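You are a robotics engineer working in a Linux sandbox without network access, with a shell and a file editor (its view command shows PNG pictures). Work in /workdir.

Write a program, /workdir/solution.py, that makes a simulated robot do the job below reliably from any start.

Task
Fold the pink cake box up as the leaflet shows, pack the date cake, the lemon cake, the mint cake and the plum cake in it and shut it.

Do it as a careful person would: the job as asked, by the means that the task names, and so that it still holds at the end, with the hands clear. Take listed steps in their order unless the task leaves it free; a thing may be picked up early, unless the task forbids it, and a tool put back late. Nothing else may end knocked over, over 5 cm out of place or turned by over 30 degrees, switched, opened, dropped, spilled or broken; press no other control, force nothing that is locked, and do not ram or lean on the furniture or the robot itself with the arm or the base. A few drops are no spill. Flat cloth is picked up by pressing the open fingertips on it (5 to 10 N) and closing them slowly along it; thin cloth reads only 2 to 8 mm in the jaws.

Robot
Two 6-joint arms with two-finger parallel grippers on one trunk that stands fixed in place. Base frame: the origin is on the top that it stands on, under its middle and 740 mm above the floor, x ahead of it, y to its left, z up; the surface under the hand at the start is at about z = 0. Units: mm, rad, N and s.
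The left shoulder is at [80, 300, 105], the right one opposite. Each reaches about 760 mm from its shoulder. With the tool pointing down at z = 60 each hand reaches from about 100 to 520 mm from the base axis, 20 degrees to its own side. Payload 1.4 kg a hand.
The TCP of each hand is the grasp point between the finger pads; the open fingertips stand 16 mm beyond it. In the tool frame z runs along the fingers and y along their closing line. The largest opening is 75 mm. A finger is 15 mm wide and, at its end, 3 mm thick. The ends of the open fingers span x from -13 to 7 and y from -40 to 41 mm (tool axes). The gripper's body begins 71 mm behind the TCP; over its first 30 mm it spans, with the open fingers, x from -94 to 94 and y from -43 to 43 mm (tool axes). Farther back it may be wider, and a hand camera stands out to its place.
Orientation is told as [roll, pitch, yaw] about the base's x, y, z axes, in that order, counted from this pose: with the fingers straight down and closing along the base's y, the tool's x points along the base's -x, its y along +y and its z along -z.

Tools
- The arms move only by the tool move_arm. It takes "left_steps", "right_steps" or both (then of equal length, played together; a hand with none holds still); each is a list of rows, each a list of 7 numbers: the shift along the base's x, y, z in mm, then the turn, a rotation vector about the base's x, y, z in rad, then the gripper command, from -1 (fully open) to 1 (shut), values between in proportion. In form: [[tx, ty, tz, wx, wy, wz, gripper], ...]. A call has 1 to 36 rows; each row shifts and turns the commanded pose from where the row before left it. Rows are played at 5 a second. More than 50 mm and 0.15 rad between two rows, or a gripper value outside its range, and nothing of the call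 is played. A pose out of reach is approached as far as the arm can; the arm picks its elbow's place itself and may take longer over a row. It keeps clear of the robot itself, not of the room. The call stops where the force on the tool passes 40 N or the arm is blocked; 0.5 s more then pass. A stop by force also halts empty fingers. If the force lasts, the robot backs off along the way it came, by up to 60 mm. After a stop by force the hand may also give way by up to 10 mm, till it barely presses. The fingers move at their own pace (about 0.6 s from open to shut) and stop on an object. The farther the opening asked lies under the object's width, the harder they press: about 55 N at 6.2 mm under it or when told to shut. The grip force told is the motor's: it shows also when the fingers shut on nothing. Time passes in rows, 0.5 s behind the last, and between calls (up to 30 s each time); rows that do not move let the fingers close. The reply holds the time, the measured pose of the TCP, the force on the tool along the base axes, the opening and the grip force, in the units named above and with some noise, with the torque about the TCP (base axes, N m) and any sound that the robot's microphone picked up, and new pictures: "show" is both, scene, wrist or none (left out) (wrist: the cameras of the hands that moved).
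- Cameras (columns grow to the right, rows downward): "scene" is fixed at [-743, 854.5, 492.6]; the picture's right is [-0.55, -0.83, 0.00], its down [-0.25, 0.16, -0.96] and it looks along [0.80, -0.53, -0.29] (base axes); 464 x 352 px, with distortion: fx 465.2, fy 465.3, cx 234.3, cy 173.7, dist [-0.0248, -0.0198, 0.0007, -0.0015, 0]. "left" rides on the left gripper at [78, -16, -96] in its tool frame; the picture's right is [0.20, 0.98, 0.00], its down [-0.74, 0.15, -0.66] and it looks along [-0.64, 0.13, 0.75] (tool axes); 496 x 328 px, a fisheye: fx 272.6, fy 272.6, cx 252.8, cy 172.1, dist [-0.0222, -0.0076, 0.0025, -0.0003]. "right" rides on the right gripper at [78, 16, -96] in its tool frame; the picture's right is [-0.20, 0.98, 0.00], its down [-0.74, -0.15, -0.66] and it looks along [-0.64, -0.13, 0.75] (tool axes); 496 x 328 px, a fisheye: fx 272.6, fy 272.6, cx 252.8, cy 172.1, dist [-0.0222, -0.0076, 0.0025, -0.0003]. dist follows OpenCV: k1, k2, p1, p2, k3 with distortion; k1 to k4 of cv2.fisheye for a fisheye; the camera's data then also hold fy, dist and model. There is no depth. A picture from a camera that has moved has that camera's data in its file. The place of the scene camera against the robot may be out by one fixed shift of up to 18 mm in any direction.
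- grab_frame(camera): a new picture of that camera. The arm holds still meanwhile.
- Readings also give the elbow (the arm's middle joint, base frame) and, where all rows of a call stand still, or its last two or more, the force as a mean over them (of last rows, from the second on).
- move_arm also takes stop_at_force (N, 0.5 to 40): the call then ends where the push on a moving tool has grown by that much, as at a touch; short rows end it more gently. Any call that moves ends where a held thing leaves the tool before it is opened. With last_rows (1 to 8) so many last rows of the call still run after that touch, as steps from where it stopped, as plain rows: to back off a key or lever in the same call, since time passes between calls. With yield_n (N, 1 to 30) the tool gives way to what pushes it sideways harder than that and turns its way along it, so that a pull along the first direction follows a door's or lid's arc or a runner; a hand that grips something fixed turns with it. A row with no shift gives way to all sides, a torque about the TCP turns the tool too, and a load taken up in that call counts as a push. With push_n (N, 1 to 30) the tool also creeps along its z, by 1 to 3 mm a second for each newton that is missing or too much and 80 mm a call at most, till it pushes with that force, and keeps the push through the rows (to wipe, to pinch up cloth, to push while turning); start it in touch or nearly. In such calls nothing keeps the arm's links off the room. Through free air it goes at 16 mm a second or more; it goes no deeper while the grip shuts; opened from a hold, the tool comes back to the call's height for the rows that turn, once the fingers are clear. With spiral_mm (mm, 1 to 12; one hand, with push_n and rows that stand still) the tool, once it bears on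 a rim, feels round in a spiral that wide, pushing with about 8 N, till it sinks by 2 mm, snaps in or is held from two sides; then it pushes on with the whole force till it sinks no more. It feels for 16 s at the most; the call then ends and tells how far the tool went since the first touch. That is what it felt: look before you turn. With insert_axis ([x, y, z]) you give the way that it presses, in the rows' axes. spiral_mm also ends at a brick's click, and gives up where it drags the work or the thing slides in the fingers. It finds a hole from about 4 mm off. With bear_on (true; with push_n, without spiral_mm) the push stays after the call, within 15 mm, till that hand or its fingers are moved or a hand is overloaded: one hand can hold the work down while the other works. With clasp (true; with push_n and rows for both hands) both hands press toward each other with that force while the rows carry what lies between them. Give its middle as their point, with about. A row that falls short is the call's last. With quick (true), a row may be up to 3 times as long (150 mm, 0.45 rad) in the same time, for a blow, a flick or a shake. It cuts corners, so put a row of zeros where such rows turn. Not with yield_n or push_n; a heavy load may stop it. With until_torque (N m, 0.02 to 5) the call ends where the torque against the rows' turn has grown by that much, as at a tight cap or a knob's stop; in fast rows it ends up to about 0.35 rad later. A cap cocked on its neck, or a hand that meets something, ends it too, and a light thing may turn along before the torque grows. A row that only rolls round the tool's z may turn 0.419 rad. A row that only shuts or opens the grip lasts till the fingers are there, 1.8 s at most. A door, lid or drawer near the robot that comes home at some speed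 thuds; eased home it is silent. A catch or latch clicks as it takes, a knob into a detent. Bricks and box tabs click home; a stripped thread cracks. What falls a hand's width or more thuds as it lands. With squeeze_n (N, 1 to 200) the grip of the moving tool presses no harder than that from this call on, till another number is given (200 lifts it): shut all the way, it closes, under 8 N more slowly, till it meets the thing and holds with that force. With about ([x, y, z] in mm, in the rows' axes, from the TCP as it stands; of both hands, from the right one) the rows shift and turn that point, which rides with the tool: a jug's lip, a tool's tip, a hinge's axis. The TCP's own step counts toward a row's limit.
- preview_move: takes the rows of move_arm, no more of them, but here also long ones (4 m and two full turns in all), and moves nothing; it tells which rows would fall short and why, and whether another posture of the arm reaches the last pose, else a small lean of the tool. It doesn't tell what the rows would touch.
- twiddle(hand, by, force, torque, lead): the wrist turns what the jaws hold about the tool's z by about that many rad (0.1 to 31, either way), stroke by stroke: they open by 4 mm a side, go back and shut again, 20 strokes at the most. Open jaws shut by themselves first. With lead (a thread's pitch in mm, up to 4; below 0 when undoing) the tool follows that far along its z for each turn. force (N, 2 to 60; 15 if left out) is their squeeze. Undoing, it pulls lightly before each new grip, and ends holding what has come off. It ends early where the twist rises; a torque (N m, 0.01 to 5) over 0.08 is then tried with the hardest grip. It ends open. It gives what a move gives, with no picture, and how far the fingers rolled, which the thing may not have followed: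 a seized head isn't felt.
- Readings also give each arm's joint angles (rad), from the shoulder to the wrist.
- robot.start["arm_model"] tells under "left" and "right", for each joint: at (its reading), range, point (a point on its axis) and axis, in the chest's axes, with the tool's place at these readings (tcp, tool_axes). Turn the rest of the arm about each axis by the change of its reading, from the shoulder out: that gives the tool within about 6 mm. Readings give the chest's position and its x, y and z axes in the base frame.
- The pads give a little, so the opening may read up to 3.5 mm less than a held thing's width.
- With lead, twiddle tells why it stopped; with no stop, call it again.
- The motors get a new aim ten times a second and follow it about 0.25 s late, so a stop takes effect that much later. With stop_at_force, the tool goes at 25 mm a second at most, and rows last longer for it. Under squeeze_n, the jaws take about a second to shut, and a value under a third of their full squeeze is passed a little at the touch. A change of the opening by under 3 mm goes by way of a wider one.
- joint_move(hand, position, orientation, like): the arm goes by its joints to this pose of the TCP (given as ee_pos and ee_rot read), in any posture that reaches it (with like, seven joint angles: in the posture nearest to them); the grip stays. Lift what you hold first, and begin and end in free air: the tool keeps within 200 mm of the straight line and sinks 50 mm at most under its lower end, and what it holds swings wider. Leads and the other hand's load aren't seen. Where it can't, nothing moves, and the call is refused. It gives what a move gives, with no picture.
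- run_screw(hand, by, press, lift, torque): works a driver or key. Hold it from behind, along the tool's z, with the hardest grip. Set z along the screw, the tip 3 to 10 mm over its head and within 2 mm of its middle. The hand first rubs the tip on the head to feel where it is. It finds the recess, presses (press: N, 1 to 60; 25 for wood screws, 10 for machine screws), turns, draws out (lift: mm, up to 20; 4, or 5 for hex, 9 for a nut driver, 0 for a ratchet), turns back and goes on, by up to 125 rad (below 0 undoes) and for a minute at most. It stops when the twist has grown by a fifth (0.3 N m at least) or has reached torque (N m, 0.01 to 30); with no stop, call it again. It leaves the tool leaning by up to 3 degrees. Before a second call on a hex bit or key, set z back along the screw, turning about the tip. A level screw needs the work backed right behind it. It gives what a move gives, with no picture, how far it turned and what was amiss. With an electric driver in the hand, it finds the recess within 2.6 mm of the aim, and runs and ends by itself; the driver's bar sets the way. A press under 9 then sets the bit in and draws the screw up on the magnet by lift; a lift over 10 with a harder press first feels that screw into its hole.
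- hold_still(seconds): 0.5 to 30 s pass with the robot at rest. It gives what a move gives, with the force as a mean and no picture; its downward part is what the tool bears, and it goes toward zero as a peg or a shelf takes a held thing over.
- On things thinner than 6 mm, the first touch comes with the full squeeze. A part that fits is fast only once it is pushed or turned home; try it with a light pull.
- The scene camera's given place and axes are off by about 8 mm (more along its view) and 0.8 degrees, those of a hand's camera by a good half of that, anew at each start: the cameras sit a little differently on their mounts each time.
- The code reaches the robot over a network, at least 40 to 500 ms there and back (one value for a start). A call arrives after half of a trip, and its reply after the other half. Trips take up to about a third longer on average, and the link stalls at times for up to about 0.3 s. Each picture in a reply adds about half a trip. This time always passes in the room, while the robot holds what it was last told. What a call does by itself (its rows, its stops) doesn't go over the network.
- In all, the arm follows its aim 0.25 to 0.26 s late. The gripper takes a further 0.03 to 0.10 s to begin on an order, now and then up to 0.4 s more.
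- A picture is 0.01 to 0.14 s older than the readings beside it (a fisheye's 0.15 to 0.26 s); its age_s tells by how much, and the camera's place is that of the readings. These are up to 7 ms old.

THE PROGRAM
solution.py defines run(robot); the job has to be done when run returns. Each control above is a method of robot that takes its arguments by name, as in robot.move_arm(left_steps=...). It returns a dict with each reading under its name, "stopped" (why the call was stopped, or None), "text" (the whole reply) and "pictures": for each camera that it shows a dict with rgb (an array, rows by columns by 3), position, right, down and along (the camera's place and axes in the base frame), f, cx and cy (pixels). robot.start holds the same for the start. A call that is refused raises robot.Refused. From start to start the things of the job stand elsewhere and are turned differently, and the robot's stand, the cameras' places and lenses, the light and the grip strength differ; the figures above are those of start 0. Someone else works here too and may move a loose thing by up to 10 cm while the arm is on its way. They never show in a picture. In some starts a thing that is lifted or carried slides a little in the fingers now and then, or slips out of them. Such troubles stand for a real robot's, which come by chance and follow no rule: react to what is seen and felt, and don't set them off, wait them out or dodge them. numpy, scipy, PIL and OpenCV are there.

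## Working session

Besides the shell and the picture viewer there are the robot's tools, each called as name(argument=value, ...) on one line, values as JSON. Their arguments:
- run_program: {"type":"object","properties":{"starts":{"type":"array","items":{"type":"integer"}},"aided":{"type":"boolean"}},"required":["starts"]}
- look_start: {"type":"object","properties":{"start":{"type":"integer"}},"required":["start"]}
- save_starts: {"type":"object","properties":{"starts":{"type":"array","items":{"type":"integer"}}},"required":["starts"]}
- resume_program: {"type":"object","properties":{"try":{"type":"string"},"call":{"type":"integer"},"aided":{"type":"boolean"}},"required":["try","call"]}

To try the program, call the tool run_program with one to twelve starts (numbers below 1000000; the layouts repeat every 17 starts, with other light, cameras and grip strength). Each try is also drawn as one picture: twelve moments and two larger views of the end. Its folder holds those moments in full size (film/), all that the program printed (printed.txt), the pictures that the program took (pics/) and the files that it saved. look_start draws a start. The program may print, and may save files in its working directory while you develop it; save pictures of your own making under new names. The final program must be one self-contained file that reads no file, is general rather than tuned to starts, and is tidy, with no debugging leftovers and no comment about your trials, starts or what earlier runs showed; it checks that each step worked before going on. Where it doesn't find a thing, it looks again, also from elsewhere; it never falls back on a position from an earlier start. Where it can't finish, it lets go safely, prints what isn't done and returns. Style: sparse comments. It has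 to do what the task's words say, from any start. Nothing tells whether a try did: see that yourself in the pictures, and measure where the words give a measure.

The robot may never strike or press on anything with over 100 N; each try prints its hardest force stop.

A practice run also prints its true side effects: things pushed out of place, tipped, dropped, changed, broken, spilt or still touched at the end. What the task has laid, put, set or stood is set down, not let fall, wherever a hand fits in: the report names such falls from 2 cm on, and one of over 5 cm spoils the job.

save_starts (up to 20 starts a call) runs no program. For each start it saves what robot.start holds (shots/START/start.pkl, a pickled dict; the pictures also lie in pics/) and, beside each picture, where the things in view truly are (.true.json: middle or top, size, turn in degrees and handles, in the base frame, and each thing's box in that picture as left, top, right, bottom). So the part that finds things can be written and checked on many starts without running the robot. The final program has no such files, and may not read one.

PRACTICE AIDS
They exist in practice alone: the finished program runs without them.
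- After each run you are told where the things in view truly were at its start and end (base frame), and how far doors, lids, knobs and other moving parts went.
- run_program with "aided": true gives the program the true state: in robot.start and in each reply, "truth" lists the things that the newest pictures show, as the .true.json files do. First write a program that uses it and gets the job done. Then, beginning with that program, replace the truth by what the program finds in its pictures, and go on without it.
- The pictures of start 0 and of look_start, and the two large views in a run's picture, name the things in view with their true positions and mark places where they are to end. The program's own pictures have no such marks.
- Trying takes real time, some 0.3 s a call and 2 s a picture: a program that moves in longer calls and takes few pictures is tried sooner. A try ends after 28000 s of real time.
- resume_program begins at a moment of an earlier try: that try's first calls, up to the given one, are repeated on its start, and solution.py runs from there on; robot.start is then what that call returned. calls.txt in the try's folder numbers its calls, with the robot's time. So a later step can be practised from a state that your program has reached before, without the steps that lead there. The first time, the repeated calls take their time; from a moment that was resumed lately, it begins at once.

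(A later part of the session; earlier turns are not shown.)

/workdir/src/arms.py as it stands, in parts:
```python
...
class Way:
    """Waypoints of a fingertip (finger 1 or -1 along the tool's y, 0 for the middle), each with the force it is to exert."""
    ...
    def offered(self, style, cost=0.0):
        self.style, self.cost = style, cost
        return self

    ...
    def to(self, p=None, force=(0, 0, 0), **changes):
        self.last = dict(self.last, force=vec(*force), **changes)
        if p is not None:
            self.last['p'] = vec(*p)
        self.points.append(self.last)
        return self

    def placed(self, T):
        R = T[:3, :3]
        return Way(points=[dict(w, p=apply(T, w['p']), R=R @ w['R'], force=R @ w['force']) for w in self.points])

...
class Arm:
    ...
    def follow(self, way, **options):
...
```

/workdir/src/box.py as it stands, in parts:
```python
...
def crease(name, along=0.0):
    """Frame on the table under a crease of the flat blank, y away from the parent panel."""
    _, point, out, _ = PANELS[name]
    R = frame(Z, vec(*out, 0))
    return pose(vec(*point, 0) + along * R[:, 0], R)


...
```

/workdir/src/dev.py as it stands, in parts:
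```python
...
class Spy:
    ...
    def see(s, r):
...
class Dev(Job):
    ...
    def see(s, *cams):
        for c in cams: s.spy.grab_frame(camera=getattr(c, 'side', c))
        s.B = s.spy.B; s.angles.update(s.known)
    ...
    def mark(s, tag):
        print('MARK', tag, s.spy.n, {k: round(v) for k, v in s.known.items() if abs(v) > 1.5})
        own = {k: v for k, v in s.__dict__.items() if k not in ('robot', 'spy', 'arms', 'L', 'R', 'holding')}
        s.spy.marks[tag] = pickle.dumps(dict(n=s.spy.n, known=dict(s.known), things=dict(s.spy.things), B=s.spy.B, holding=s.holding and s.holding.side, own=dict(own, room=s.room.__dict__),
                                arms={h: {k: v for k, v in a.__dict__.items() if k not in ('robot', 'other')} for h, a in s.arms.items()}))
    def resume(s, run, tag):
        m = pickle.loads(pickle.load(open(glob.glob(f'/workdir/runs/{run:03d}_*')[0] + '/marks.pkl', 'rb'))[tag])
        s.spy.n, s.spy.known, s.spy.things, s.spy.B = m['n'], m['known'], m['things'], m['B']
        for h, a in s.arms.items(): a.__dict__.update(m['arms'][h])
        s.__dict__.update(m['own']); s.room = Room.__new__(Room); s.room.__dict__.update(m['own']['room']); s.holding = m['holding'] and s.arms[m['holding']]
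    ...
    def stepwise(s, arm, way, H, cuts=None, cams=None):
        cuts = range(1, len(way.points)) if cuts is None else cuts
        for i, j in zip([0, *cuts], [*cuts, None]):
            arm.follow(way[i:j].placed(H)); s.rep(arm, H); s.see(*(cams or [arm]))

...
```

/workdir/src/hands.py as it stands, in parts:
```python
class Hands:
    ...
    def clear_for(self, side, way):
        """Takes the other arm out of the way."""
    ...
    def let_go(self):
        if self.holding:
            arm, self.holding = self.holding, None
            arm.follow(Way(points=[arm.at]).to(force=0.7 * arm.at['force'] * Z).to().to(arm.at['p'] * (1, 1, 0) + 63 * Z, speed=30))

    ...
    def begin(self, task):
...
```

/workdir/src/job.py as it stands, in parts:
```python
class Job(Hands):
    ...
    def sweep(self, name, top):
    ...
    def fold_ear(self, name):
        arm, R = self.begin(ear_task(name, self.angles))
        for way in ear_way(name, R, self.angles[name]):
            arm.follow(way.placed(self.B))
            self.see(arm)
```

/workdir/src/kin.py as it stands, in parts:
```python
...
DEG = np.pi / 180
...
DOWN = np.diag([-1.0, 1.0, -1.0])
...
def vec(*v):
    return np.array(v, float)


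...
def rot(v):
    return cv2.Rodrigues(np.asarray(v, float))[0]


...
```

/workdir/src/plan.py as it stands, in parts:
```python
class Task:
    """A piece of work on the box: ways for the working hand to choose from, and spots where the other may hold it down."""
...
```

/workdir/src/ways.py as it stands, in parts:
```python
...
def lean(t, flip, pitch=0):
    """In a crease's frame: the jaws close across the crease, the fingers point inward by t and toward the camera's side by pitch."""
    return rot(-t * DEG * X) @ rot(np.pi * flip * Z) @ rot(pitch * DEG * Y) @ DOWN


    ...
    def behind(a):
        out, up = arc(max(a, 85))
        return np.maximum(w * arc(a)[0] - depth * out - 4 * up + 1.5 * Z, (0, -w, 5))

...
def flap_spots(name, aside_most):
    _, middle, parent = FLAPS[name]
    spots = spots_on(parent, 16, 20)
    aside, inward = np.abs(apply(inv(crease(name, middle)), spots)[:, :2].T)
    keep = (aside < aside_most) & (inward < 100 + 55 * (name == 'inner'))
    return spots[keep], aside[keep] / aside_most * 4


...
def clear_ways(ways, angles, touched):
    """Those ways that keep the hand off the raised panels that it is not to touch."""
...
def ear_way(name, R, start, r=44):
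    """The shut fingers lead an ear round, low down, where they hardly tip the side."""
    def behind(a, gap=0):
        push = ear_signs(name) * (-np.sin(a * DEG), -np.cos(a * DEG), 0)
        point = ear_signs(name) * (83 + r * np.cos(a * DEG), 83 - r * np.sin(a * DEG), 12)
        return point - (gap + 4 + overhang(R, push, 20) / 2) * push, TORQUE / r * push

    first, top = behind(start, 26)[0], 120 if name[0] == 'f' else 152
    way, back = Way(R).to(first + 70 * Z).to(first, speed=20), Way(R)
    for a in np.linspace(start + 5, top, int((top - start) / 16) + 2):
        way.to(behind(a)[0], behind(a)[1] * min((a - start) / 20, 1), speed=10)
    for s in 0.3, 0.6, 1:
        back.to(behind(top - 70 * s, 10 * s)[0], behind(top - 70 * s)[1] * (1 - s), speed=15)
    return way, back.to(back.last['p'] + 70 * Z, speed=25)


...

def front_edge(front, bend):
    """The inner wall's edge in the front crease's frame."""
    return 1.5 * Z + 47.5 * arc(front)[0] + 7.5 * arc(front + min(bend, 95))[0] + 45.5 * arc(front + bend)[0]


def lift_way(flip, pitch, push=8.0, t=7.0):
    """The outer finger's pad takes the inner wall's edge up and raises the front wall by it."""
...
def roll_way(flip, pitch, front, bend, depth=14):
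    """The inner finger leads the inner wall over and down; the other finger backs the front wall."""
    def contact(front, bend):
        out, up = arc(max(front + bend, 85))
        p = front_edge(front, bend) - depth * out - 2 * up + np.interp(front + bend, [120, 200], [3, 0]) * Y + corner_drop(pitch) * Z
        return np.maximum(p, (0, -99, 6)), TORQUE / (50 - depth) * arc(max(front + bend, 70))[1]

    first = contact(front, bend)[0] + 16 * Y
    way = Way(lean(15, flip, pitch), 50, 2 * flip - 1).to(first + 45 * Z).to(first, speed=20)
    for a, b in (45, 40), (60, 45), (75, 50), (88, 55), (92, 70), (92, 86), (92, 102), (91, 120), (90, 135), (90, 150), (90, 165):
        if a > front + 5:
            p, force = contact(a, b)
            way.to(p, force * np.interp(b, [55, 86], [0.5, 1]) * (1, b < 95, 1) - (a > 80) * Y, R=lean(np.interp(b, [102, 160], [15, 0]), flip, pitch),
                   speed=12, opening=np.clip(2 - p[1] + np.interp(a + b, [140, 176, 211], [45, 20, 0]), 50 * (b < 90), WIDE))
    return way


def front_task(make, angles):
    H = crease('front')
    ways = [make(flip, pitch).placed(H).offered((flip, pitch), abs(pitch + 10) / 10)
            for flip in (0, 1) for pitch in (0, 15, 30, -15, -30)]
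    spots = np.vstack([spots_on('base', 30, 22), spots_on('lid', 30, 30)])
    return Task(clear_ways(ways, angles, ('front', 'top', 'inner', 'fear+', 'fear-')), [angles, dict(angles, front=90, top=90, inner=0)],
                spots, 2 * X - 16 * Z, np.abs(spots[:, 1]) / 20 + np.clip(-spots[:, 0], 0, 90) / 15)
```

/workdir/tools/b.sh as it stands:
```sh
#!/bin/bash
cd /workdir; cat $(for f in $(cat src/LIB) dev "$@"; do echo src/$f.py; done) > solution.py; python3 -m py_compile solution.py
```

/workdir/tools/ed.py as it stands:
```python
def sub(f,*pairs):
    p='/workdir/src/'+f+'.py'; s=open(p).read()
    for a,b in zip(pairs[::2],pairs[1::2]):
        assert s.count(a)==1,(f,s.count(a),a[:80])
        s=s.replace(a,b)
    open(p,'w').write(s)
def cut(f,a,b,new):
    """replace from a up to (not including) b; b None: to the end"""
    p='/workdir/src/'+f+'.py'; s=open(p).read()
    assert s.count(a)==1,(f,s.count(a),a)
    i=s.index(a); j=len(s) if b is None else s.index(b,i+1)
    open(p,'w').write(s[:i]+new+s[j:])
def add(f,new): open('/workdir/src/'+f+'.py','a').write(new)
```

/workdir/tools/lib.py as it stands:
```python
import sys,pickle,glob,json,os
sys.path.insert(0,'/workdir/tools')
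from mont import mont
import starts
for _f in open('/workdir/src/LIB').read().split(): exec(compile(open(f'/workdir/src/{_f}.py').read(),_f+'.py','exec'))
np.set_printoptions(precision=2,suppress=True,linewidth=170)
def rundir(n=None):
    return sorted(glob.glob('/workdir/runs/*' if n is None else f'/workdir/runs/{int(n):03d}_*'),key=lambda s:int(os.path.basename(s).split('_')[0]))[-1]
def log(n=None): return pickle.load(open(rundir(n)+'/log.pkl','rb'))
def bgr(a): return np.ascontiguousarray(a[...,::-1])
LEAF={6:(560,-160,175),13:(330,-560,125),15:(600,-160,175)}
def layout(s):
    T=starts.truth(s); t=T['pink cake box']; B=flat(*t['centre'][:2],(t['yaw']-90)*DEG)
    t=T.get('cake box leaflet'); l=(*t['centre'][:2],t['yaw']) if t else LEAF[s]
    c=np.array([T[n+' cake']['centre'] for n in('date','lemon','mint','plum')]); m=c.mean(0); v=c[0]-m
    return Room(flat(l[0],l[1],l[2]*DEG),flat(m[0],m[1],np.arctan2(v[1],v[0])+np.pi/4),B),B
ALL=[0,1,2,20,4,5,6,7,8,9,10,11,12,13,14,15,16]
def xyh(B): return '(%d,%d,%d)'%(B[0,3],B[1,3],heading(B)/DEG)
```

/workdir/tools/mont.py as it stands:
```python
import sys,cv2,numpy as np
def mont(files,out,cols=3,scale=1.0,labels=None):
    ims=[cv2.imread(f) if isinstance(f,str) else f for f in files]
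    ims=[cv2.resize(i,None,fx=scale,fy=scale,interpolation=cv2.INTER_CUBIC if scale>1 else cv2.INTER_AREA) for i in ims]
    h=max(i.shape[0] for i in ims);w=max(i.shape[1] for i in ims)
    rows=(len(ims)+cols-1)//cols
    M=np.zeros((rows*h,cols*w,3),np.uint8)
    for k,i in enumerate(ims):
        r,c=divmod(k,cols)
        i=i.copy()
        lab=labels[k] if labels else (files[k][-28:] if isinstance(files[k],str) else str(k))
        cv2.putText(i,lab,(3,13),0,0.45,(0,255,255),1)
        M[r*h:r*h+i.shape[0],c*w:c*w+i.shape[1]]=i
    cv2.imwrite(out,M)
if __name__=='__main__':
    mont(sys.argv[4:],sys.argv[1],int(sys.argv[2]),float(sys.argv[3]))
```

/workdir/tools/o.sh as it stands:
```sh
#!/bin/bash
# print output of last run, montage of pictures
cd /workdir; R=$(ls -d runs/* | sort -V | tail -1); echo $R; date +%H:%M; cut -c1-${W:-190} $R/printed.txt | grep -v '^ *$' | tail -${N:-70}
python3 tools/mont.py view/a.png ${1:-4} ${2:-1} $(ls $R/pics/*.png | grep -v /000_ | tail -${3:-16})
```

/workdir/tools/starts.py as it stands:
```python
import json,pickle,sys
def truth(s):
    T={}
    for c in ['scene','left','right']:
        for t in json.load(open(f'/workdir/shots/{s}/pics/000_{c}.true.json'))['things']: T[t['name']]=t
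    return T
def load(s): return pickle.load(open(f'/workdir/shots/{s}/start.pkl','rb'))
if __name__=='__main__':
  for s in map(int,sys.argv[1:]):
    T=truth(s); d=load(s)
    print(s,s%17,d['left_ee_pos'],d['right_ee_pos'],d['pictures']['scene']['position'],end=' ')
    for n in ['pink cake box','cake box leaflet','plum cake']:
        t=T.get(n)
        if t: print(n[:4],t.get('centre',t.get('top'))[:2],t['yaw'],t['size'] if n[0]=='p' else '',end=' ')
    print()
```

resume_program(try="042_start1", call=54, aided=true)

```text
start 1: the program ran to its end; ended at 243 s after 21 calls; force stops 0; side effects: cake box is still touched; picture: runs/049_start1/film.png
truly, at the start (base frame, mm): pink cake box middle [316.0, 192.0, 2.0], turned 103.0 degrees; date cake middle [674.0, 112.0, 20.0], turned 104.0 degrees; pink cake box inside top [314.0, 192.0, 3.0], turned 103.0 degrees; lemon cake middle [659.0, 201.0, 20.0], turned 100.0 degrees; mint cake middle [570.0, 185.0, 20.0], turned 104.0 degrees; plum cake middle [585.0, 97.0, 20.0], turned 92.0 degrees; pink cake box right front ear middle [402.0, 320.0, 2.0], turned to -0.0 degrees (shut 90.0, open 0.0); pink cake box front wall middle [424.0, 217.0, 2.0], turned to -0.0 degrees (shut 90.0, open 0.0); pink cake box wall top middle [451.0, 223.0, 2.0], turned to -0.0 degrees (shut 90.0, open 0.0); pink cake box inner wall middle [477.0, 230.0, 2.0], turned to 0.0 degrees (shut 90.0, open 0.0); pink cake box right side middle [292.0, 295.0, 2.0], turned to 0.0 degrees (shut 90.0, open 0.0); pink cake box left front ear middle [449.0, 115.0, 2.0], turned to -0.0 degrees (shut 90.0, open 0.0); pink cake box right back ear middle [185.0, 270.0, 2.0], turned to 0.0 degrees (shut 90.0,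 open 0.0); pink cake box left side middle [340.0, 89.0, 2.0], turned to 0.0 degrees (shut 90.0, open 0.0); cake box leaflet middle [601.0, -169.0, 133.0], turned 166.0 degrees; pink cake box back wall middle [208.0, 167.0, 2.0], turned to -0.0 degrees (shut 90.0, open 0.0)
truly, at the end (base frame, mm): pink cake box middle [291.0, 151.0, 2.0], turned 103.0 degrees; date cake middle [674.0, 112.0, 20.0], turned 104.0 degrees; pink cake box inside top [290.0, 151.0, 3.0], turned 103.0 degrees; lemon cake middle [659.0, 201.0, 20.0], turned 100.0 degrees; mint cake middle [570.0, 185.0, 20.0], turned 104.0 degrees; plum cake middle [585.0, 97.0, 20.0], turned 92.0 degrees; pink cake box left side middle [310.0, 66.0, 25.0], turned to 76.9 degrees (shut 90.0, open 0.0); pink cake box right side middle [274.0, 228.0, 26.0], turned to 96.0 degrees (shut 90.0, open 0.0); pink cake box back wall middle [183.0, 127.0, 2.0], turned to 0.1 degrees (shut 90.0, open 0.0); pink cake box left back ear middle [203.0, 42.0, 25.0], turned to -0.0 degrees (shut 90.0, open 0.0); pink cake box right back ear middle [170.0, 224.0, 27.0], turned to -44.0 degrees (shut 90.0, open 0.0); pink cake box right front ear middle [372.0, 271.0, 28.0], turned to -44.0 degrees (shut 90.0, open 0.0); pink cake box front wall middle [400.0, 175.0, 2.0], turned to 0.1 degrees (shut 90.0, open 0.0); pink cake box left front ear middle [420.0, 91.0, 25.0], turned to -0.1 degrees (shut 90.0, open 0.0); pink cake box wall top middle [426.0, 181.0, 2.0], turned to -0.0 degrees (shut 90.0, open 0.0); pink cake box inner wall middle [453.0, 187.0, 2.0], turned to -0.0 degrees (shut 90.0, open 0.0)
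truly, parts that move: pink cake box right front ear turns from 90 (shut) to 0 (open) degrees: -0 at the start, -77.2 to -0 on the way, -44 at the end; pink cake box front wall turns from 90 (shut) to 0 (open) degrees: -0 at the start, -0 to 0.2 on the way, 0.1 at the end; pink cake box wall top turns from 90 (shut) to 0 (open) degrees: -0 at the start, -0 to -0 on the way, -0 at the end; pink cake box inner wall turns from 90 (shut) to 0 (open) degrees: 0 at the start, 0 to 0 on the way, -0 at the end; pink cake box right side turns from 90 (shut) to 0 (open) degrees: 0 at the start, 0 to 160.4 on the way, 96 at the end; pink cake box left front ear turns from 90 (shut) to 0 (open) degrees: -0 at the start, -0.1 to -0 on the way, -0.1 at the end; pink cake box right back ear turns from 90 (shut) to 0 (open) degrees: 0 at the start, -77.1 to 0 on the way, -44 at the end; pink cake box left side turns from 90 (shut) to 0 (open) degrees: 0 at the start, 0 to 77 on the way, 76.9 at the end
```

```bash
cd /workdir && N=60 W=170 tools/o.sh
```

```text
runs/049_start1
00:25
   #0 truth box (288,150,13), side-:77, side+:73
plan (288,150,13) left (array([ 0. , -0.3, -1. ]), array([-0. , -1. ,  0.3])) 25 hold [-10.1   0.    3. ] [ 0.3  0.6 -0.8]
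   #60 truth box (291,151,13)
   #62  tip [ -0.3 -25.9  25.4] err [-0.3  3.3  2.4] F [  0.  -7. -12.] o 0.0 g 46.1
   #63 truth side+:149, bear+:-39, fear+:-39
   #65 truth side+:89, bear+:-18, fear+:-18
   #67  tip [ -1.7 -27.3  18.1] err [-1.7  5.2  0.6] F [  0.  -8. -16.] o 0.0 g 46.2
   #68 truth side+:160, bear+:-75, fear+:-75
   #70 truth side+:95, bear+:-42, fear+:-42
   #72  tip [ -1.9 -28.4  13.7] err [-1.9  4.1 -3.8] F [ -1.  -6. -13.] o 0.0 g 46.1
   #73 truth side+:160, bear+:-77, fear+:-77
   #75 truth side+:96, bear+:-44, fear+:-44
```

```bash
cd /workdir && python3 - <<'E'
exec(open('tools/ed.py').read())
sub('ways',"first, top = behind(start, 26)[0], 120 if name[0] == 'f' else 152","first, top = behind(start, 26)[0], 142 if name[0] == 'f' else 150")
sub('ways',"""def front_edge(""",'''def nudge_way(R):
    """The shut fingers set a side upright again."""
    way = Way(R).to((0, 40, 80)).to((0, 36, 34), speed=20).to((0, 3, 34), -2.5 * Y, speed=10).to(force=-2.5 * Y)
    return way.to((0, 30, 34), speed=15).to((0, 36, 80), speed=30)


def nudge_task(name, angles):
    ways = []
    for t, pitch, roll in product((15, 30), (0, 20, -20), (0, 90, 180, 270)):
        R = rot(-t * DEG * X) @ rot(pitch * DEG * Y) @ rot(roll * DEG * Z) @ DOWN
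        ways.append(nudge_way(R).placed(crease(name)).offered(R, abs(pitch) / 10))
    spots, costs = flap_spots(name, 70)
    return Task(clear_ways(ways, angles, (name,)), [angles], spots, -14 * Z, costs)


def front_edge(''')
add('job','''
    def nudge(self, name):
        arm, R = self.begin(nudge_task(name, self.angles))
        arm.follow(nudge_way(R).placed(self.B @ crease(name)))
        self.see(arm)

    def front_state(self):
        return self.angles['front'], self.angles['top'] + self.angles['inner']

    def lift_front(self):
        arm, style = self.begin(front_task(lift_way, self.angles))
        for push in 8, 8, 9, 10:
            arm.follow(lift_way(*style, push)[1:].placed(self.B @ crease('front')))
            self.see(arm)
            if front_edge(*self.front_state())[2] > 35:
                break
''')
sub('ways',"(88, 55), (92, 70), (92, 86), (92, 102), (91, 120)","(86, 55), (89, 70), (89, 86), (89, 102), (89, 120)")
E
cat > src/t1.py <<'E'

def main(d):
    d.resume(42, 'sides')
    for s in '+-': d.sweep('side' + s, 154)
    d.mark('sides')
    for n in 'bear+', 'bear-', 'fear+', 'fear-': d.fold_ear(n)
    d.mark('ears')
    for s in '+-': d.nudge('side' + s)
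    d.mark('nudged')
    d.lift_front(); d.mark('lifted')
    arm, style = d.begin(front_task(lambda *a: roll_way(*a, *d.front_state()), d.angles)); d.mark('roll')
    H = d.B @ crease('front')
    way = roll_way(*style, *d.front_state()).to(opening=10, p=(0, -9, 16)).to(shut=True)
    n = len(way.points)
    d.stepwise(arm, way, H, range(n - 10, n))
    d.mark('rolled')
E
tools/b.sh t1
```

```text
(no output)
```

resume_program(try="042_start1", call=54, aided=true)

```text
start 1: the program ran to its end; ended at 461 s after 125 calls; force stops 0; side effects: cake box is still touched; cake box front is still touched; cake box inner is still touched; picture: runs/050_start1/film.png
truly, at the start (base frame, mm): pink cake box middle [316.0, 192.0, 2.0], turned 103.0 degrees; date cake middle [674.0, 112.0, 20.0], turned 104.0 degrees; pink cake box inside top [314.0, 192.0, 3.0], turned 103.0 degrees; lemon cake middle [659.0, 201.0, 20.0], turned 100.0 degrees; mint cake middle [570.0, 185.0, 20.0], turned 104.0 degrees; plum cake middle [585.0, 97.0, 20.0], turned 92.0 degrees; pink cake box right front ear middle [402.0, 320.0, 2.0], turned to -0.0 degrees (shut 90.0, open 0.0); pink cake box front wall middle [424.0, 217.0, 2.0], turned to -0.0 degrees (shut 90.0, open 0.0); pink cake box wall top middle [451.0, 223.0, 2.0], turned to -0.0 degrees (shut 90.0, open 0.0); pink cake box inner wall middle [477.0, 230.0, 2.0], turned to 0.0 degrees (shut 90.0, open 0.0); pink cake box right side middle [292.0, 295.0, 2.0], turned to 0.0 degrees (shut 90.0, open 0.0); pink cake box left front ear middle [449.0, 115.0, 2.0], turned to -0.0 degrees (shut 90.0, open 0.0); pink cake box right back ear middle [185.0, 270.0, 2.0], turned to 0.0 degrees (shut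 90.0, open 0.0); pink cake box left side middle [340.0, 89.0, 2.0], turned to 0.0 degrees (shut 90.0, open 0.0); cake box leaflet middle [601.0, -169.0, 133.0], turned 166.0 degrees; pink cake box back wall middle [208.0, 167.0, 2.0], turned to -0.0 degrees (shut 90.0, open 0.0)
truly, at the end (base frame, mm): pink cake box middle [256.0, 178.0, 2.0], turned 116.0 degrees; date cake middle [675.0, 112.0, 20.0], turned 104.0 degrees; pink cake box inside top [254.0, 177.0, 3.0], turned 116.0 degrees; lemon cake middle [659.0, 201.0, 20.0], turned 100.0 degrees; mint cake middle [571.0, 185.0, 20.0], turned 104.0 degrees; plum cake middle [586.0, 97.0, 20.0], turned 92.0 degrees; pink cake box inner wall middle [328.0, 213.0, 28.0], turned to 113.0 degrees (shut 90.0, open 0.0); pink cake box front wall middle [334.0, 216.0, 26.0], turned to 90.4 degrees (shut 90.0, open 0.0); pink cake box wall top middle [331.0, 214.0, 51.0], turned to 66.9 degrees (shut 90.0, open 0.0); pink cake box right front ear middle [308.0, 262.0, 26.0], turned to 89.8 degrees (shut 90.0, open 0.0); pink cake box left side middle [291.0, 104.0, 26.0], turned to 88.2 degrees (shut 90.0, open 0.0); pink cake box left front ear middle [354.0, 166.0, 26.0], turned to 89.8 degrees (shut 90.0, open 0.0); pink cake box right side middle [220.0, 252.0, 26.0], turned to 88.3 degrees (shut 90.0, open 0.0); pink cake box back wall middle [156.0, 130.0, 2.0], turned to 0.3 degrees (shut 90.0, open 0.0); pink cake box left back ear middle [191.0, 58.0, 25.0], turned to 4.7 degrees (shut 90.0, open 0.0); pink cake box right back ear middle [127.0, 196.0, 26.0], turned to 21.7 degrees (shut 90.0, open 0.0)
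truly, parts that move: pink cake box right front ear turns from 90 (shut) to 0 (open) degrees: -0 at the start, -54.1 to 143.4 on the way, 89.8 at the end; pink cake box front wall turns from 90 (shut) to 0 (open) degrees: -0 at the start, -0 to 91.5 on the way, 90.4 at the end; pink cake box wall top turns from 90 (shut) to 0 (open) degrees: -0 at the start, -0 to 68.1 on the way, 66.9 at the end; pink cake box inner wall turns from 90 (shut) to 0 (open) degrees: 0 at the start, 0 to 113 on the way, 113 at the end; pink cake box right side turns from 90 (shut) to 0 (open) degrees: 0 at the start, 0 to 153.5 on the way, 88.3 at the end; pink cake box left front ear turns from 90 (shut) to 0 (open) degrees: -0 at the start, -10.3 to 165.8 on the way, 89.8 at the end; pink cake box right back ear turns from 90 (shut) to 0 (open) degrees: 0 at the start, -54.1 to 47.8 on the way, 21.7 at the end; pink cake box left side turns from 90 (shut) to 0 (open) degrees: 0 at the start, 0 to 139.5 on the way, 88.2 at the end
```

```bash
cd /workdir && N=100 W=170 tools/o.sh 4 0.7 12
```

```text
runs/050_start1
00:33
   #0 truth box (288,150,13), side-:77, side+:73
plan (288,150,13) left (array([ 0. , -0.3, -1. ]), array([-0. , -1. ,  0.3])) 25 hold [-10.1   0.    3. ] [ 0.3  0.6 -0.8]
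   #60 truth box (290,151,13)
   #63 truth side+:154, bear+:-54, fear+:-54
   #65 truth side+:90, bear+:-25, fear+:-25
plan (290,151,13) right (array([ 0. , -0.3, -1. ]), array([ 1., -0.,  0.])) 25 hold [-50.4  -0.    3. ] [ 0.2 -0.2 -1. ]
   #71 truth box (291,152,13)
   #74 truth box (291,151,13), side-:140, bear-:-10, fear-:-10
   #76 truth side-:82, bear-:-1, fear-:-1
MARK sides 76 {'fear+': -25, 'side+': 90, 'bear+': -25, 'side-': 82}
slide (331,125,10) left None 25 
   #80 truth box (330,125,9), side+:87
plan (330,125,9) left (array([ 0. , -0.4, -0.9]), array([-0.7, -0.7,  0.3])) 23 hold [ 11.3 -25.8   3. ] [ 0.1  0.2 -1. ]
   #87 truth box (344,119,5), bear+:48, side+:93
   #89 truth box (345,114,6), bear+:22, side+:88
plan (345,114,6) right (array([ 0.2,  0.4, -0.9]), array([-0.6, -0.6, -0.4])) 10 hold [33.9  0.   3. ] [ 0.  -0.4 -0.9]
   #97 truth box (346,115,6) tilt 1, bear-:17, front:2, side-:113, back:-6
   #99 truth box (345,116,6), bear-:5, side-:82, back:0
plan (345,116,6) left (array([-0. , -0.1, -1. ]), array([-0.7, -0.7,  0.1])) 9 hold [-33.9   0.    3. ] [ 0.1  0.2 -1. ]
   #107 truth fear+:143, side+:67
   #109 truth fear+:75, side+:72
slide (269,170,-2) left None 25 
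   #114 truth box (272,169,-2), side+:86
plan (272,169,-2) right (array([-0. ,  0.4, -0.9]), array([-1.,  0.,  0.])) 20 hold [-33.9  -0.    3. ] [ 0.2 -0.1 -1. ]
   #120 truth fear-:166, side-:67
   #122 truth fear-:88
MARK ears 122 {'fear+': 75, 'side+': 86, 'fear-': 88, 'bear+': 22, 'side-': 66, 'bear-': 5}
plan (272,169,-2) left (array([ 0. , -0.3, -1. ]), array([-1.,  0.,  0.])) 25 hold [-10.1  -0.    3. ] [ 0.1  0.2 -1. ]
   #130 truth side+:90
plan (272,169,-2) right (array([ 0. , -0.3, -1. ]), array([ 1., -0.,  0.])) 25 hold [-10.1  -0.    3. ] [ 0.  -0.4 -0.9]
   #138 truth side-:83
MARK nudged 138 {'fear+': 75, 'side+': 90, 'fear-': 88, 'bear+': 22, 'side-': 83, 'bear-': 5}
plan (272,169,-2) left (1, 30) 17 hold [-33.9  -0.    3. ] [ 0.2  0.4 -0.9]
   #144 truth box (272,170,-2)
   #147 truth box (273,170,-2), inner:1, side+:81, top:18, front:37
MARK lifted 147 {'fear+': 75, 'front': 37, 'top': 18, 'side+': 81, 'fear-': 88, 'bear+': 22, 'side-': 83, 'bear-': 5}
slide (255,175,26) left None 25 
   #152 truth box (255,177,26), side+:86, fear+:79, front:29
plan (255,177,26) left (0, -30) 23 hold [11.3 -0.   3. ] [ 0.2  0.4 -0.9]
   #157 truth box (255,178,26)
MARK roll 157 {'fear+': 79, 'front': 29, 'top': 18, 'side+': 86, 'fear-': 87, 'bear+': 22, 'side-': 82, 'bear-': 5}
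   #158  tip [ 2.7 -6.5 82.4] err [ 2.7 -0.9 -1.1] F [-0. -3. -1.] o 49.9 g 0.1
   #159 truth inner:4, top:26, front:87, fear+:89, fear-:89, side+:82
   #160  tip [  1.9 -23.   78.7] err [1.9 0.6 0.7] F [-1. -3. -3.] o 69.6 g 0.0
   #161 truth top:40, inner:9, front:91, fear+:95, fear-:95
   #162  tip [  1.9 -30.1  68.7] err [1.9 3.3 0.8] F [ 0. -5. -4.] o 69.6 g 0.0
   #163 truth top:56, inner:13, fear+:99, fear-:99
   #164  tip [  2.6 -29.8  62.2] err [2.6 7.1 4.8] F [ 2. -4. -7.] o 59.5 g 0.0
   #165 truth top:54, inner:28
   #166  tip [  2.9 -30.1  54.5] err [2.9 7.6 7.1] F [ 2. -3. -8.] o 51.4 g 0.0
   #167 truth box (256,178,26), top:52, inner:50, fear+:97, fear-:96, side+:84
   #168  tip [  3.2 -33.1  41.3] err [3.2 2.1 3.3] F [-1. -2. -2.] o 35.4 g 5.3
   #169 truth top:60, inner:71, front:90, fear+:93, side-:86, fear-:93, side+:86
   #170  tip [  2.8 -30.4  32.4] err [2.8 0.7 1.9] F [-1. -3. -2.] o 32.7 g 3.1
   #171 truth inner:76, top:62, front:88, fear+:89, fear-:90
   #172  tip [  2.2 -25.1  27.5] err [ 2.2 -0.1  2.4] F [ 0. -2. -4.] o 27.1 g 2.0
   #173 truth inner:84, top:66
   #174  tip [  2.7 -17.3  24.6] err [2.7 0.2 3.2] F [ 0. -1. -3.] o 18.5 g 3.2
   #175 truth inner:98, front:90, fear+:91, fear-:92, side+:88
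   #176  tip [ 2.  -6.7 24. ] err [2.  2.3 8. ] F [  3.   4. -12.] o 9.0 g 15.2
   #177 truth inner:110, top:67, fear+:90, fear-:90
   #178  tip [ 2.1 -7.3 16.9] err [2.1 1.7 0.9] F [ 4.  0. -6.] o 8.8 g 19.8
   #179 truth inner:113
MARK rolled 179 {'fear+': 90, 'front': 90, 'top': 67, 'inner': 113, 'side+': 88, 'fear-': 90, 'bear+': 22, 'side-': 88, 'bear-': 5}
```

```bash
cd /workdir && cat > src/t1.py <<'E'

def main(d):
    d.resume(50, 'rolled')
    arm = d.L; H = d.B @ crease('front'); R = lean(0, 0, -30)
    way = Way(R, 9, 0).to((0, -4, 16), shut=True).to().to(force=-10 * Z).to(force=-20 * Z).to(force=-20*Z, R=lean(-8, 0, -30)).to(force=-20*Z, R=lean(8, 0, -30)).to(R=R).to(opening=14, shut=False).to(opening=20)
    d.stepwise(arm, way, H)
    d.mark('open')
E
tools/b.sh t1
```

```text
(no output)
```

resume_program(try="050_start1", call=179, aided=true)

```text
start 1: the program ran to its end; ended at 468 s after 9 calls; force stops 0; side effects: cake box is still touched; cake box front is still touched; cake box inner is still touched; picture: runs/051_start1/film.png
truly, at the start (base frame, mm): pink cake box middle [316.0, 192.0, 2.0], turned 103.0 degrees; date cake middle [674.0, 112.0, 20.0], turned 104.0 degrees; pink cake box inside top [314.0, 192.0, 3.0], turned 103.0 degrees; lemon cake middle [659.0, 201.0, 20.0], turned 100.0 degrees; mint cake middle [570.0, 185.0, 20.0], turned 104.0 degrees; plum cake middle [585.0, 97.0, 20.0], turned 92.0 degrees; pink cake box right front ear middle [402.0, 320.0, 2.0], turned to -0.0 degrees (shut 90.0, open 0.0); pink cake box front wall middle [424.0, 217.0, 2.0], turned to -0.0 degrees (shut 90.0, open 0.0); pink cake box wall top middle [451.0, 223.0, 2.0], turned to -0.0 degrees (shut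 90.0, open 0.0); pink cake box inner wall middle [477.0, 230.0, 2.0], turned to 0.0 degrees (shut 90.0, open 0.0); pink cake box right side middle [292.0, 295.0, 2.0], turned to 0.0 degrees (shut 90.0, open 0.0); pink cake box left front ear middle [449.0, 115.0, 2.0], turned to -0.0 degrees (shut 90.0, open 0.0); pink cake box right back ear middle [185.0, 270.0, 2.0], turned to 0.0 degrees (shut 90.0, open 0.0); pink cake box left side middle [340.0, 89.0, 2.0], turned to 0.0 degrees (shut 90.0, open 0.0); cake box leaflet middle [601.0, -169.0, 133.0], turned 166.0 degrees; pink cake box back wall middle [208.0, 167.0, 2.0], turned to -0.0 degrees (shut 90.0, open 0.0)
truly, at the end (base frame, mm): pink cake box middle [256.0, 178.0, 1.0], turned 116.0 degrees; date cake middle [675.0, 112.0, 20.0], turned 104.0 degrees; pink cake box inside top [254.0, 177.0, 3.0], turned 116.0 degrees; lemon cake middle [659.0, 201.0, 20.0], turned 100.0 degrees; mint cake middle [571.0, 185.0, 20.0], turned 104.0 degrees; plum cake middle [586.0, 97.0, 20.0], turned 92.0 degrees; pink cake box inner wall middle [328.0, 213.0, 28.0], turned to 112.9 degrees (shut 90.0, open 0.0); pink cake box front wall middle [334.0, 216.0, 26.0], turned to 90.6 degrees (shut 90.0, open 0.0); pink cake box wall top middle [330.0, 214.0, 51.0], turned to 67.0 degrees (shut 90.0, open 0.0); pink cake box right front ear middle [308.0, 262.0, 26.0], turned to 90.0 degrees (shut 90.0, open 0.0); pink cake box left side middle [291.0, 104.0, 26.0], turned to 88.2 degrees (shut 90.0, open 0.0); pink cake box left front ear middle [354.0, 166.0, 26.0], turned to 90.0 degrees (shut 90.0, open 0.0); pink cake box right side middle [220.0, 252.0, 26.0], turned to 88.3 degrees (shut 90.0, open 0.0); pink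 cake box back wall middle [156.0, 130.0, 2.0], turned to 0.3 degrees (shut 90.0, open 0.0); pink cake box left back ear middle [191.0, 58.0, 25.0], turned to 4.7 degrees (shut 90.0, open 0.0); pink cake box right back ear middle [127.0, 196.0, 26.0], turned to 21.7 degrees (shut 90.0, open 0.0)
truly, parts that move: pink cake box right front ear turns from 90 (shut) to 0 (open) degrees: -0 at the start, -54.1 to 143.4 on the way, 90 at the end; pink cake box front wall turns from 90 (shut) to 0 (open) degrees: -0 at the start, -0 to 91.5 on the way, 90.6 at the end; pink cake box wall top turns from 90 (shut) to 0 (open) degrees: -0 at the start, -0 to 68.1 on the way, 67 at the end; pink cake box inner wall turns from 90 (shut) to 0 (open) degrees: 0 at the start, 0 to 113 on the way, 112.9 at the end; pink cake box right side turns from 90 (shut) to 0 (open) degrees: 0 at the start, 0 to 153.5 on the way, 88.3 at the end; pink cake box left front ear turns from 90 (shut) to 0 (open) degrees: -0 at the start, -10.3 to 165.8 on the way, 90 at the end; pink cake box right back ear turns from 90 (shut) to 0 (open) degrees: 0 at the start, -54.1 to 47.8 on the way, 21.7 at the end; pink cake box left side turns from 90 (shut) to 0 (open) degrees: 0 at the start, 0 to 139.5 on the way, 88.2 at the end
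```

```bash
cd /workdir && N=100 W=170 tools/o.sh 3 0.9 9
```

```text
runs/051_start1
00:39
   #0 truth box (256,178,26), inner:113, front:90, top:67, fear+:90, side-:88, fear-:90, side+:88, bear-:5, bear+:22
   #180  tip [ 1.9 -4.  16.8] err [ 1.9 -0.   0.8] F [ 3.  1. -4.] o 8.8 g 20.1
   #182  tip [ 1.9 -3.9 16.9] err [1.9 0.1 0.9] F [ 2. -0. -4.] o 8.8 g 20.1
   #184  tip [ 0.1 -4.  15.6] err [ 0.1  0.  -0.4] F [  2.   1. -13.] o 8.8 g 20.5
   #186  tip [-2.3 -6.8 12.9] err [-2.3 -2.8 -3.1] F [  0.  -0. -20.] o 8.8 g 20.3
   #188 left hand out of reach, approached as far as the arm can: row 2 (row 2: the arm would meet the other arm; short by 5.0 mm and 0.017 rad)
Traceback (most recent call last):
  File "solution.py", line 1190, in run
    try: main(d)
         ~~~~^^^
  File "solution.py", line 1199, in main
    d.stepwise(arm, way, H)
    ~~~~~~~~~~^^^^^^^^^^^^^
  File "solution.py", line 1180, in stepwise
    arm.follow(way[i:j].placed(H)); s.rep(arm, H); s.see(*(cams or [arm]))
    ~~~~~~~~~~^^^^^^^^^^^^^^^^^^^^
  File "solution.py", line 396, in follow
    return self.play(q, load, [0 if w['shut'] else w['opening'] for w in fine], **options)
           ~~~~~~~~~^^^^^^^^^^^^^^^^^^^^^^^^^^^^^^^^^^^^^^^^^^^^^^^^^^^^^^^^^^^^^^^^^^^^^^
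  File "solution.py", line 438, in play
    raise Trouble(f'on the {self.side}, {refusal[2]}')
<run_path>.Trouble: on the left, the arm would meet the other arm
```

```bash
cd /workdir && cat > src/t1.py <<'E'

def main(d):
    d.resume(50, 'rolled')
    arm = d.L; H = d.B @ crease('front'); R = lean(0, 0, -30)
    d.let_go(); d.see(d.R)
    way = Way(R, 9, 0).to((0, -4, 16), shut=True).to(opening=14, shut=False).to(opening=20).to(opening=30).to(opening=3, shut=True).to().to().to().to(force=-10*Z, R=lean(-10, 0, -30)).to(force=-10*Z, R=lean(10, 0, -30)).to(R=R)
    d.clear_for('left', way.placed(H)); d.see(d.R)
    d.stepwise(arm, way, H)
    print(d.spy.log[-2]['text'])
    d.mark('open')
E
tools/b.sh t1
```

```text
(no output)
```

resume_program(try="050_start1", call=179, aided=true)

```text
start 1: the program ran to its end; ended at 484 s after 26 calls; force stops 0; side effects: cake box front is still touched; cake box inner is still touched; picture: runs/052_start1/film.png
truly, at the start (base frame, mm): pink cake box middle [316.0, 192.0, 2.0], turned 103.0 degrees; date cake middle [674.0, 112.0, 20.0], turned 104.0 degrees; pink cake box inside top [314.0, 192.0, 3.0], turned 103.0 degrees; lemon cake middle [659.0, 201.0, 20.0], turned 100.0 degrees; mint cake middle [570.0, 185.0, 20.0], turned 104.0 degrees; plum cake middle [585.0, 97.0, 20.0], turned 92.0 degrees; pink cake box right front ear middle [402.0, 320.0, 2.0], turned to -0.0 degrees (shut 90.0, open 0.0); pink cake box front wall middle [424.0, 217.0, 2.0], turned to -0.0 degrees (shut 90.0, open 0.0); pink cake box wall top middle [451.0, 223.0, 2.0], turned to -0.0 degrees (shut 90.0, open 0.0); pink cake box inner wall middle [477.0, 230.0, 2.0], turned to 0.0 degrees (shut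 90.0, open 0.0); pink cake box right side middle [292.0, 295.0, 2.0], turned to 0.0 degrees (shut 90.0, open 0.0); pink cake box left front ear middle [449.0, 115.0, 2.0], turned to -0.0 degrees (shut 90.0, open 0.0); pink cake box right back ear middle [185.0, 270.0, 2.0], turned to 0.0 degrees (shut 90.0, open 0.0); pink cake box left side middle [340.0, 89.0, 2.0], turned to 0.0 degrees (shut 90.0, open 0.0); cake box leaflet middle [601.0, -169.0, 133.0], turned 166.0 degrees; pink cake box back wall middle [208.0, 167.0, 2.0], turned to -0.0 degrees (shut 90.0, open 0.0)
truly, at the end (base frame, mm): pink cake box middle [253.0, 177.0, 3.0], turned 117.0 degrees; date cake middle [675.0, 112.0, 20.0], turned 104.0 degrees; pink cake box inside top [252.0, 176.0, 4.0], turned 117.0 degrees; lemon cake middle [659.0, 201.0, 20.0], turned 100.0 degrees; mint cake middle [571.0, 185.0, 20.0], turned 104.0 degrees; plum cake middle [586.0, 97.0, 20.0], turned 92.0 degrees; pink cake box front wall middle [331.0, 216.0, 26.0], turned to 90.4 degrees (shut 90.0, open 0.0); pink cake box inner wall middle [325.0, 213.0, 30.0], turned to 117.3 degrees (shut 90.0, open 0.0); pink cake box wall top middle [328.0, 215.0, 52.0], turned to 62.3 degrees (shut 90.0, open 0.0); pink cake box right front ear middle [304.0, 262.0, 27.0], turned to 89.9 degrees (shut 90.0, open 0.0); pink cake box right side middle [217.0, 251.0, 26.0], turned to 88.3 degrees (shut 90.0, open 0.0); pink cake box left side middle [290.0, 104.0, 27.0], turned to 88.0 degrees (shut 90.0, open 0.0); pink cake box left back ear middle [191.0, 56.0, 28.0], turned to 4.7 degrees (shut 90.0, open 0.0); pink cake box left lid wing middle [100.0, -7.0, 3.0], turned to 0.1 degrees (shut 90.0, open 0.0); pink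 cake box back wall middle [154.0, 128.0, 3.0], turned to -0.3 degrees (shut 90.0, open 0.0); pink cake box right back ear middle [124.0, 193.0, 27.0], turned to 21.7 degrees (shut 90.0, open 0.0)
truly, parts that move: pink cake box right front ear turns from 90 (shut) to 0 (open) degrees: -0 at the start, -0 to 90 on the way, 89.9 at the end; pink cake box front wall turns from 90 (shut) to 0 (open) degrees: -0 at the start, -0 to 90.6 on the way, 90.4 at the end; pink cake box wall top turns from 90 (shut) to 0 (open) degrees: -0 at the start, -0 to 66.9 on the way, 62.3 at the end; pink cake box inner wall turns from 90 (shut) to 0 (open) degrees: 0 at the start, 0 to 118.4 on the way, 117.3 at the end; pink cake box right side turns from 90 (shut) to 0 (open) degrees: 0 at the start, 0 to 88.3 on the way, 88.3 at the end; pink cake box left front ear turns from 90 (shut) to 0 (open) degrees: -0 at the start, -0 to 89.8 on the way, 89.8 at the end; pink cake box right back ear turns from 90 (shut) to 0 (open) degrees: 0 at the start, 0 to 21.7 on the way, 21.7 at the end; pink cake box left side turns from 90 (shut) to 0 (open) degrees: 0 at the start, 0 to 88.2 on the way, 88 at the end
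```

```bash
cd /workdir && N=100 W=170 tools/o.sh 3 0.9 12; python3 - <<'E'
exec(open('/workdir/tools/lib.py').read())
for r in log(50):
    if 'click' in r['text'] or 'sound' in r['text']: print(r['n'], [l for l in r['text'].split('\n') if 'click' in l or 'sound' in l])
E
```

```text
runs/052_start1
00:41
   #0 truth box (256,178,26), inner:113, front:90, top:67, fear+:90, side-:88, fear-:90, side+:88, bear-:5, bear+:22
   #184  tip [ 2.1 -4.1 17.2] err [ 2.1 -0.1  1.2] F [ 2. -0. -3.] o 8.8 g 19.9
   #186  tip [ 2.5 -4.6 16.8] err [ 2.5 -0.6  0.8] F [ 0. -1. -3.] o 14.1 g 1.7
   #187 truth box (257,178,26), inner:110, top:63
   #188  tip [ 1.2 -4.  16.3] err [ 1.2 -0.   0.3] F [ 0. -0. -3.] o 20.4 g 1.2
   #189 truth box (259,179,26), inner:106, top:59
   #190  tip [ 1.4 -4.6 15.5] err [ 1.4 -0.6 -0.5] F [-1. -2. -2.] o 30.2 g 1.4
   #191 truth box (263,181,25), inner:100, front:88, top:53
   #192  tip [-0.3 -4.8 15.1] err [-0.3 -0.8 -0.9] F [-1. -1. -1.] o 8.2 g 60.2
   #193 truth box (254,177,26), front:90, inner:118, top:61
   #194  tip [-0.3 -4.7 15.2] err [-0.3 -0.7 -0.8] F [-1. -2. -2.] o 8.2 g 60.1
   #196  tip [-0.2 -4.6 15.9] err [-0.2 -0.6 -0.1] F [-2. -1. -1.] o 8.2 g 59.5
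   #198  tip [-0.2 -4.6 15.9] err [-0.2 -0.6 -0.1] F [-0.  1.  0.] o 8.2 g 59.5
   #200  tip [ -3.9 -22.5  13.9] err [ -3.9 -18.5  -2.1] F [ -2.  -6. -18.] o 9.3 g 59.9
   #201 truth box (237,172,27), inner:116, top:64
   #202  tip [ -4.2 -16.   13.8] err [ -4.2 -12.   -2.2] F [  2.   5. -10.] o 8.2 g 60.4
   #203 truth box (241,175,25) tilt 12, inner:118, top:62, back:-13, lid:-5
   #204  tip [-0.6 -7.6 15.2] err [-0.6 -3.6 -0.8] F [-0. -1.  1.] o 8.2 g 60.0
   #205 truth box (253,177,27), back:-0
time: 483.2
left_ee_pos: [322.1, 222.7, 27.5]
left_ee_rot: [-0.019, -0.524, -1.103]
left_ft_force: [1.5, 0.2, -0.9]
left_moment: [-0.01, 0.03, -0.04]
left_opening: 8.2
left_grip_force: 60.0
left_joint angles: [0.145, -0.094, 0.0, 2.328, 0.604, 1.138, -0.897]
left_elbow: [55.2, 301.1, 368.0]
right_ee_pos: [178.4, 1.1, 148.2]
right_ee_rot: [0.002, -0.17, 1.194]
right_ft_force: [0.9, 1.5, -0.3]
right_moment: [0.01, -0.03, 0.04]
right_opening: 0.0
right_grip_force: 45.2
right_joint angles: [1.196, 0.215, 0.0, 1.48, 1.278, 1.569, 0.002]
right_elbow: [88.0, -228.9, 362.9]
left joints allow a turn about the tool's z of: [1.047, -3.142]
chest position: [-0.1, 0.1, 104.8]
chest axes: [[1.0, 0.0, 0.0], [0.0, 1.0, 0.0], [0.0, 0.0, 1.0]]
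MARK open 205 {'fear+': 90, 'front': 90, 'top': 62, 'inner': 117, 'side+': 88, 'fear-': 90, 'bear+': 22, 'side-': 88, 'lid': -5, 'bear-': 5}
```

View /workdir/view/a.png

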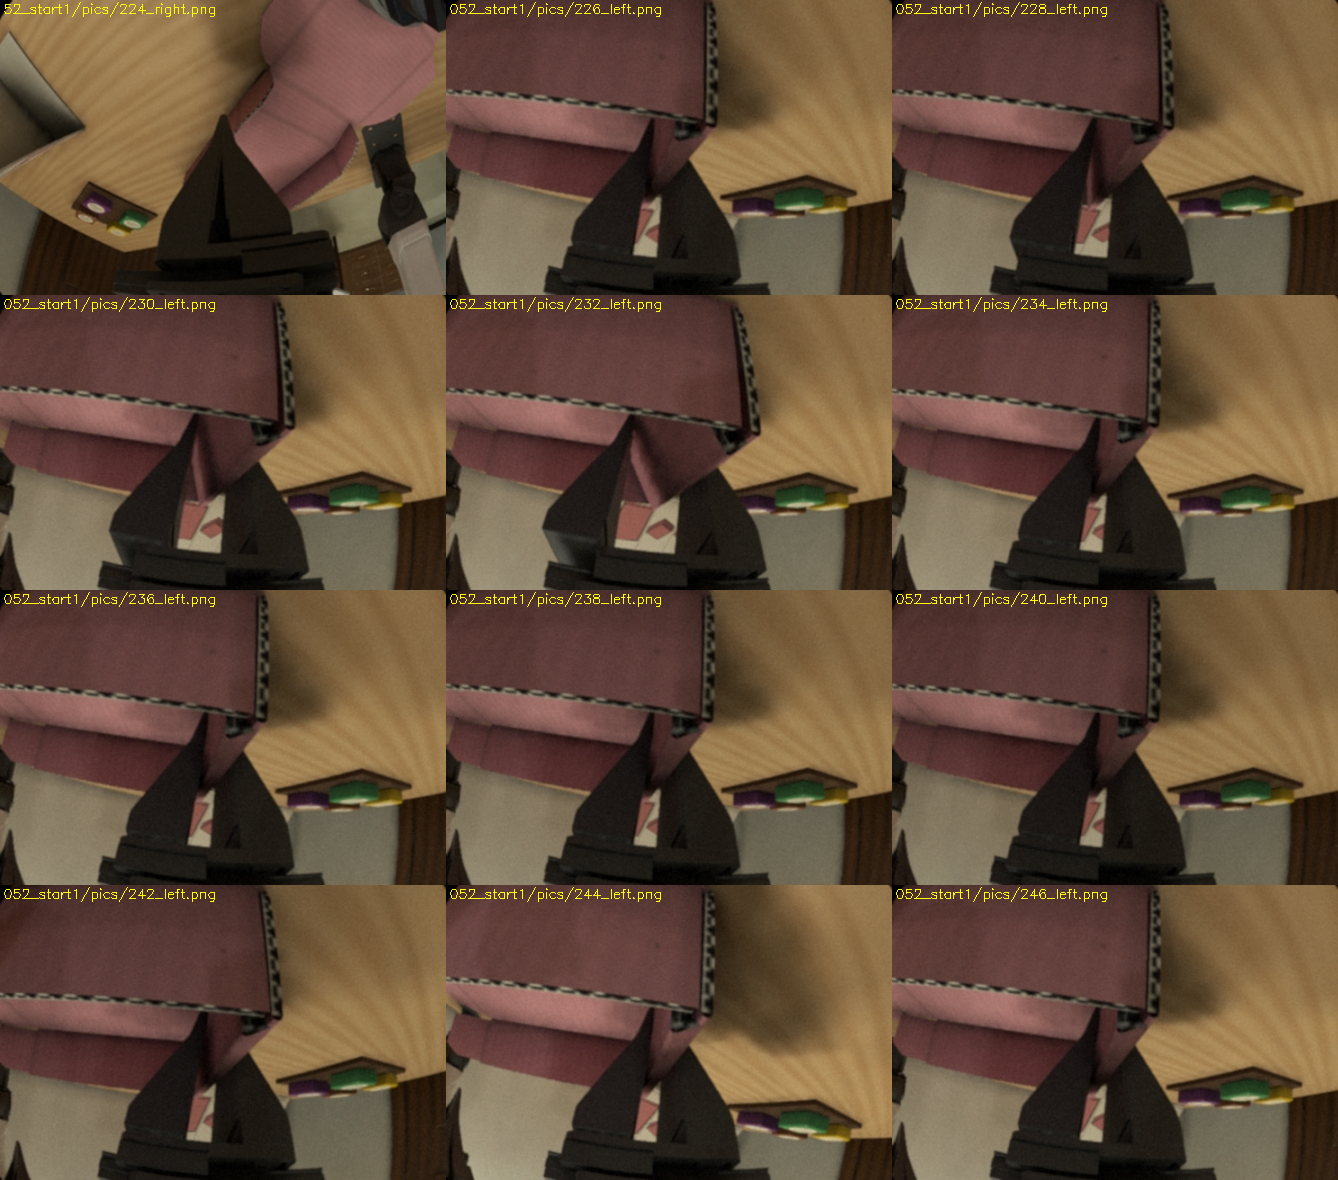

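```bash
cd /workdir && cat > src/t1.py <<'E'

def main(d):
    d.resume(50, 'roll')
    arm, style = d.L, (0, -30)
    H = d.B @ crease('front')
    full = roll_way(*style, *d.front_state()).to(opening=10, p=(0, -9, 16)).to(shut=True).to().to().to(opening=30, shut=False, p=(0, -19, 16))
    n = len(full.points)
    way = full[:n - 11]
    print([(w['p'], w['opening']) for w in full.points])
    low = 3 * Z
    for y, z, fy, fz in (-20, 58, -2, -8), (-15, 52, 1, -12), (-12, 51, 4, -16), (-12, 51, 7, -18), (-16, 50, 0, -14), (-24, 46, -1, -8), (-30, 38, 0, -5):
        way.to(vec(0, y, z) + low, (0, fy, fz), opening=50, R=lean(8, *style))
    way = way + full[n - 7:]
    d.stepwise(arm, way, H, range(n - 11, len(way.points)))
    d.mark('rolled')
E
tools/b.sh t1
```

```text
(no output)
```

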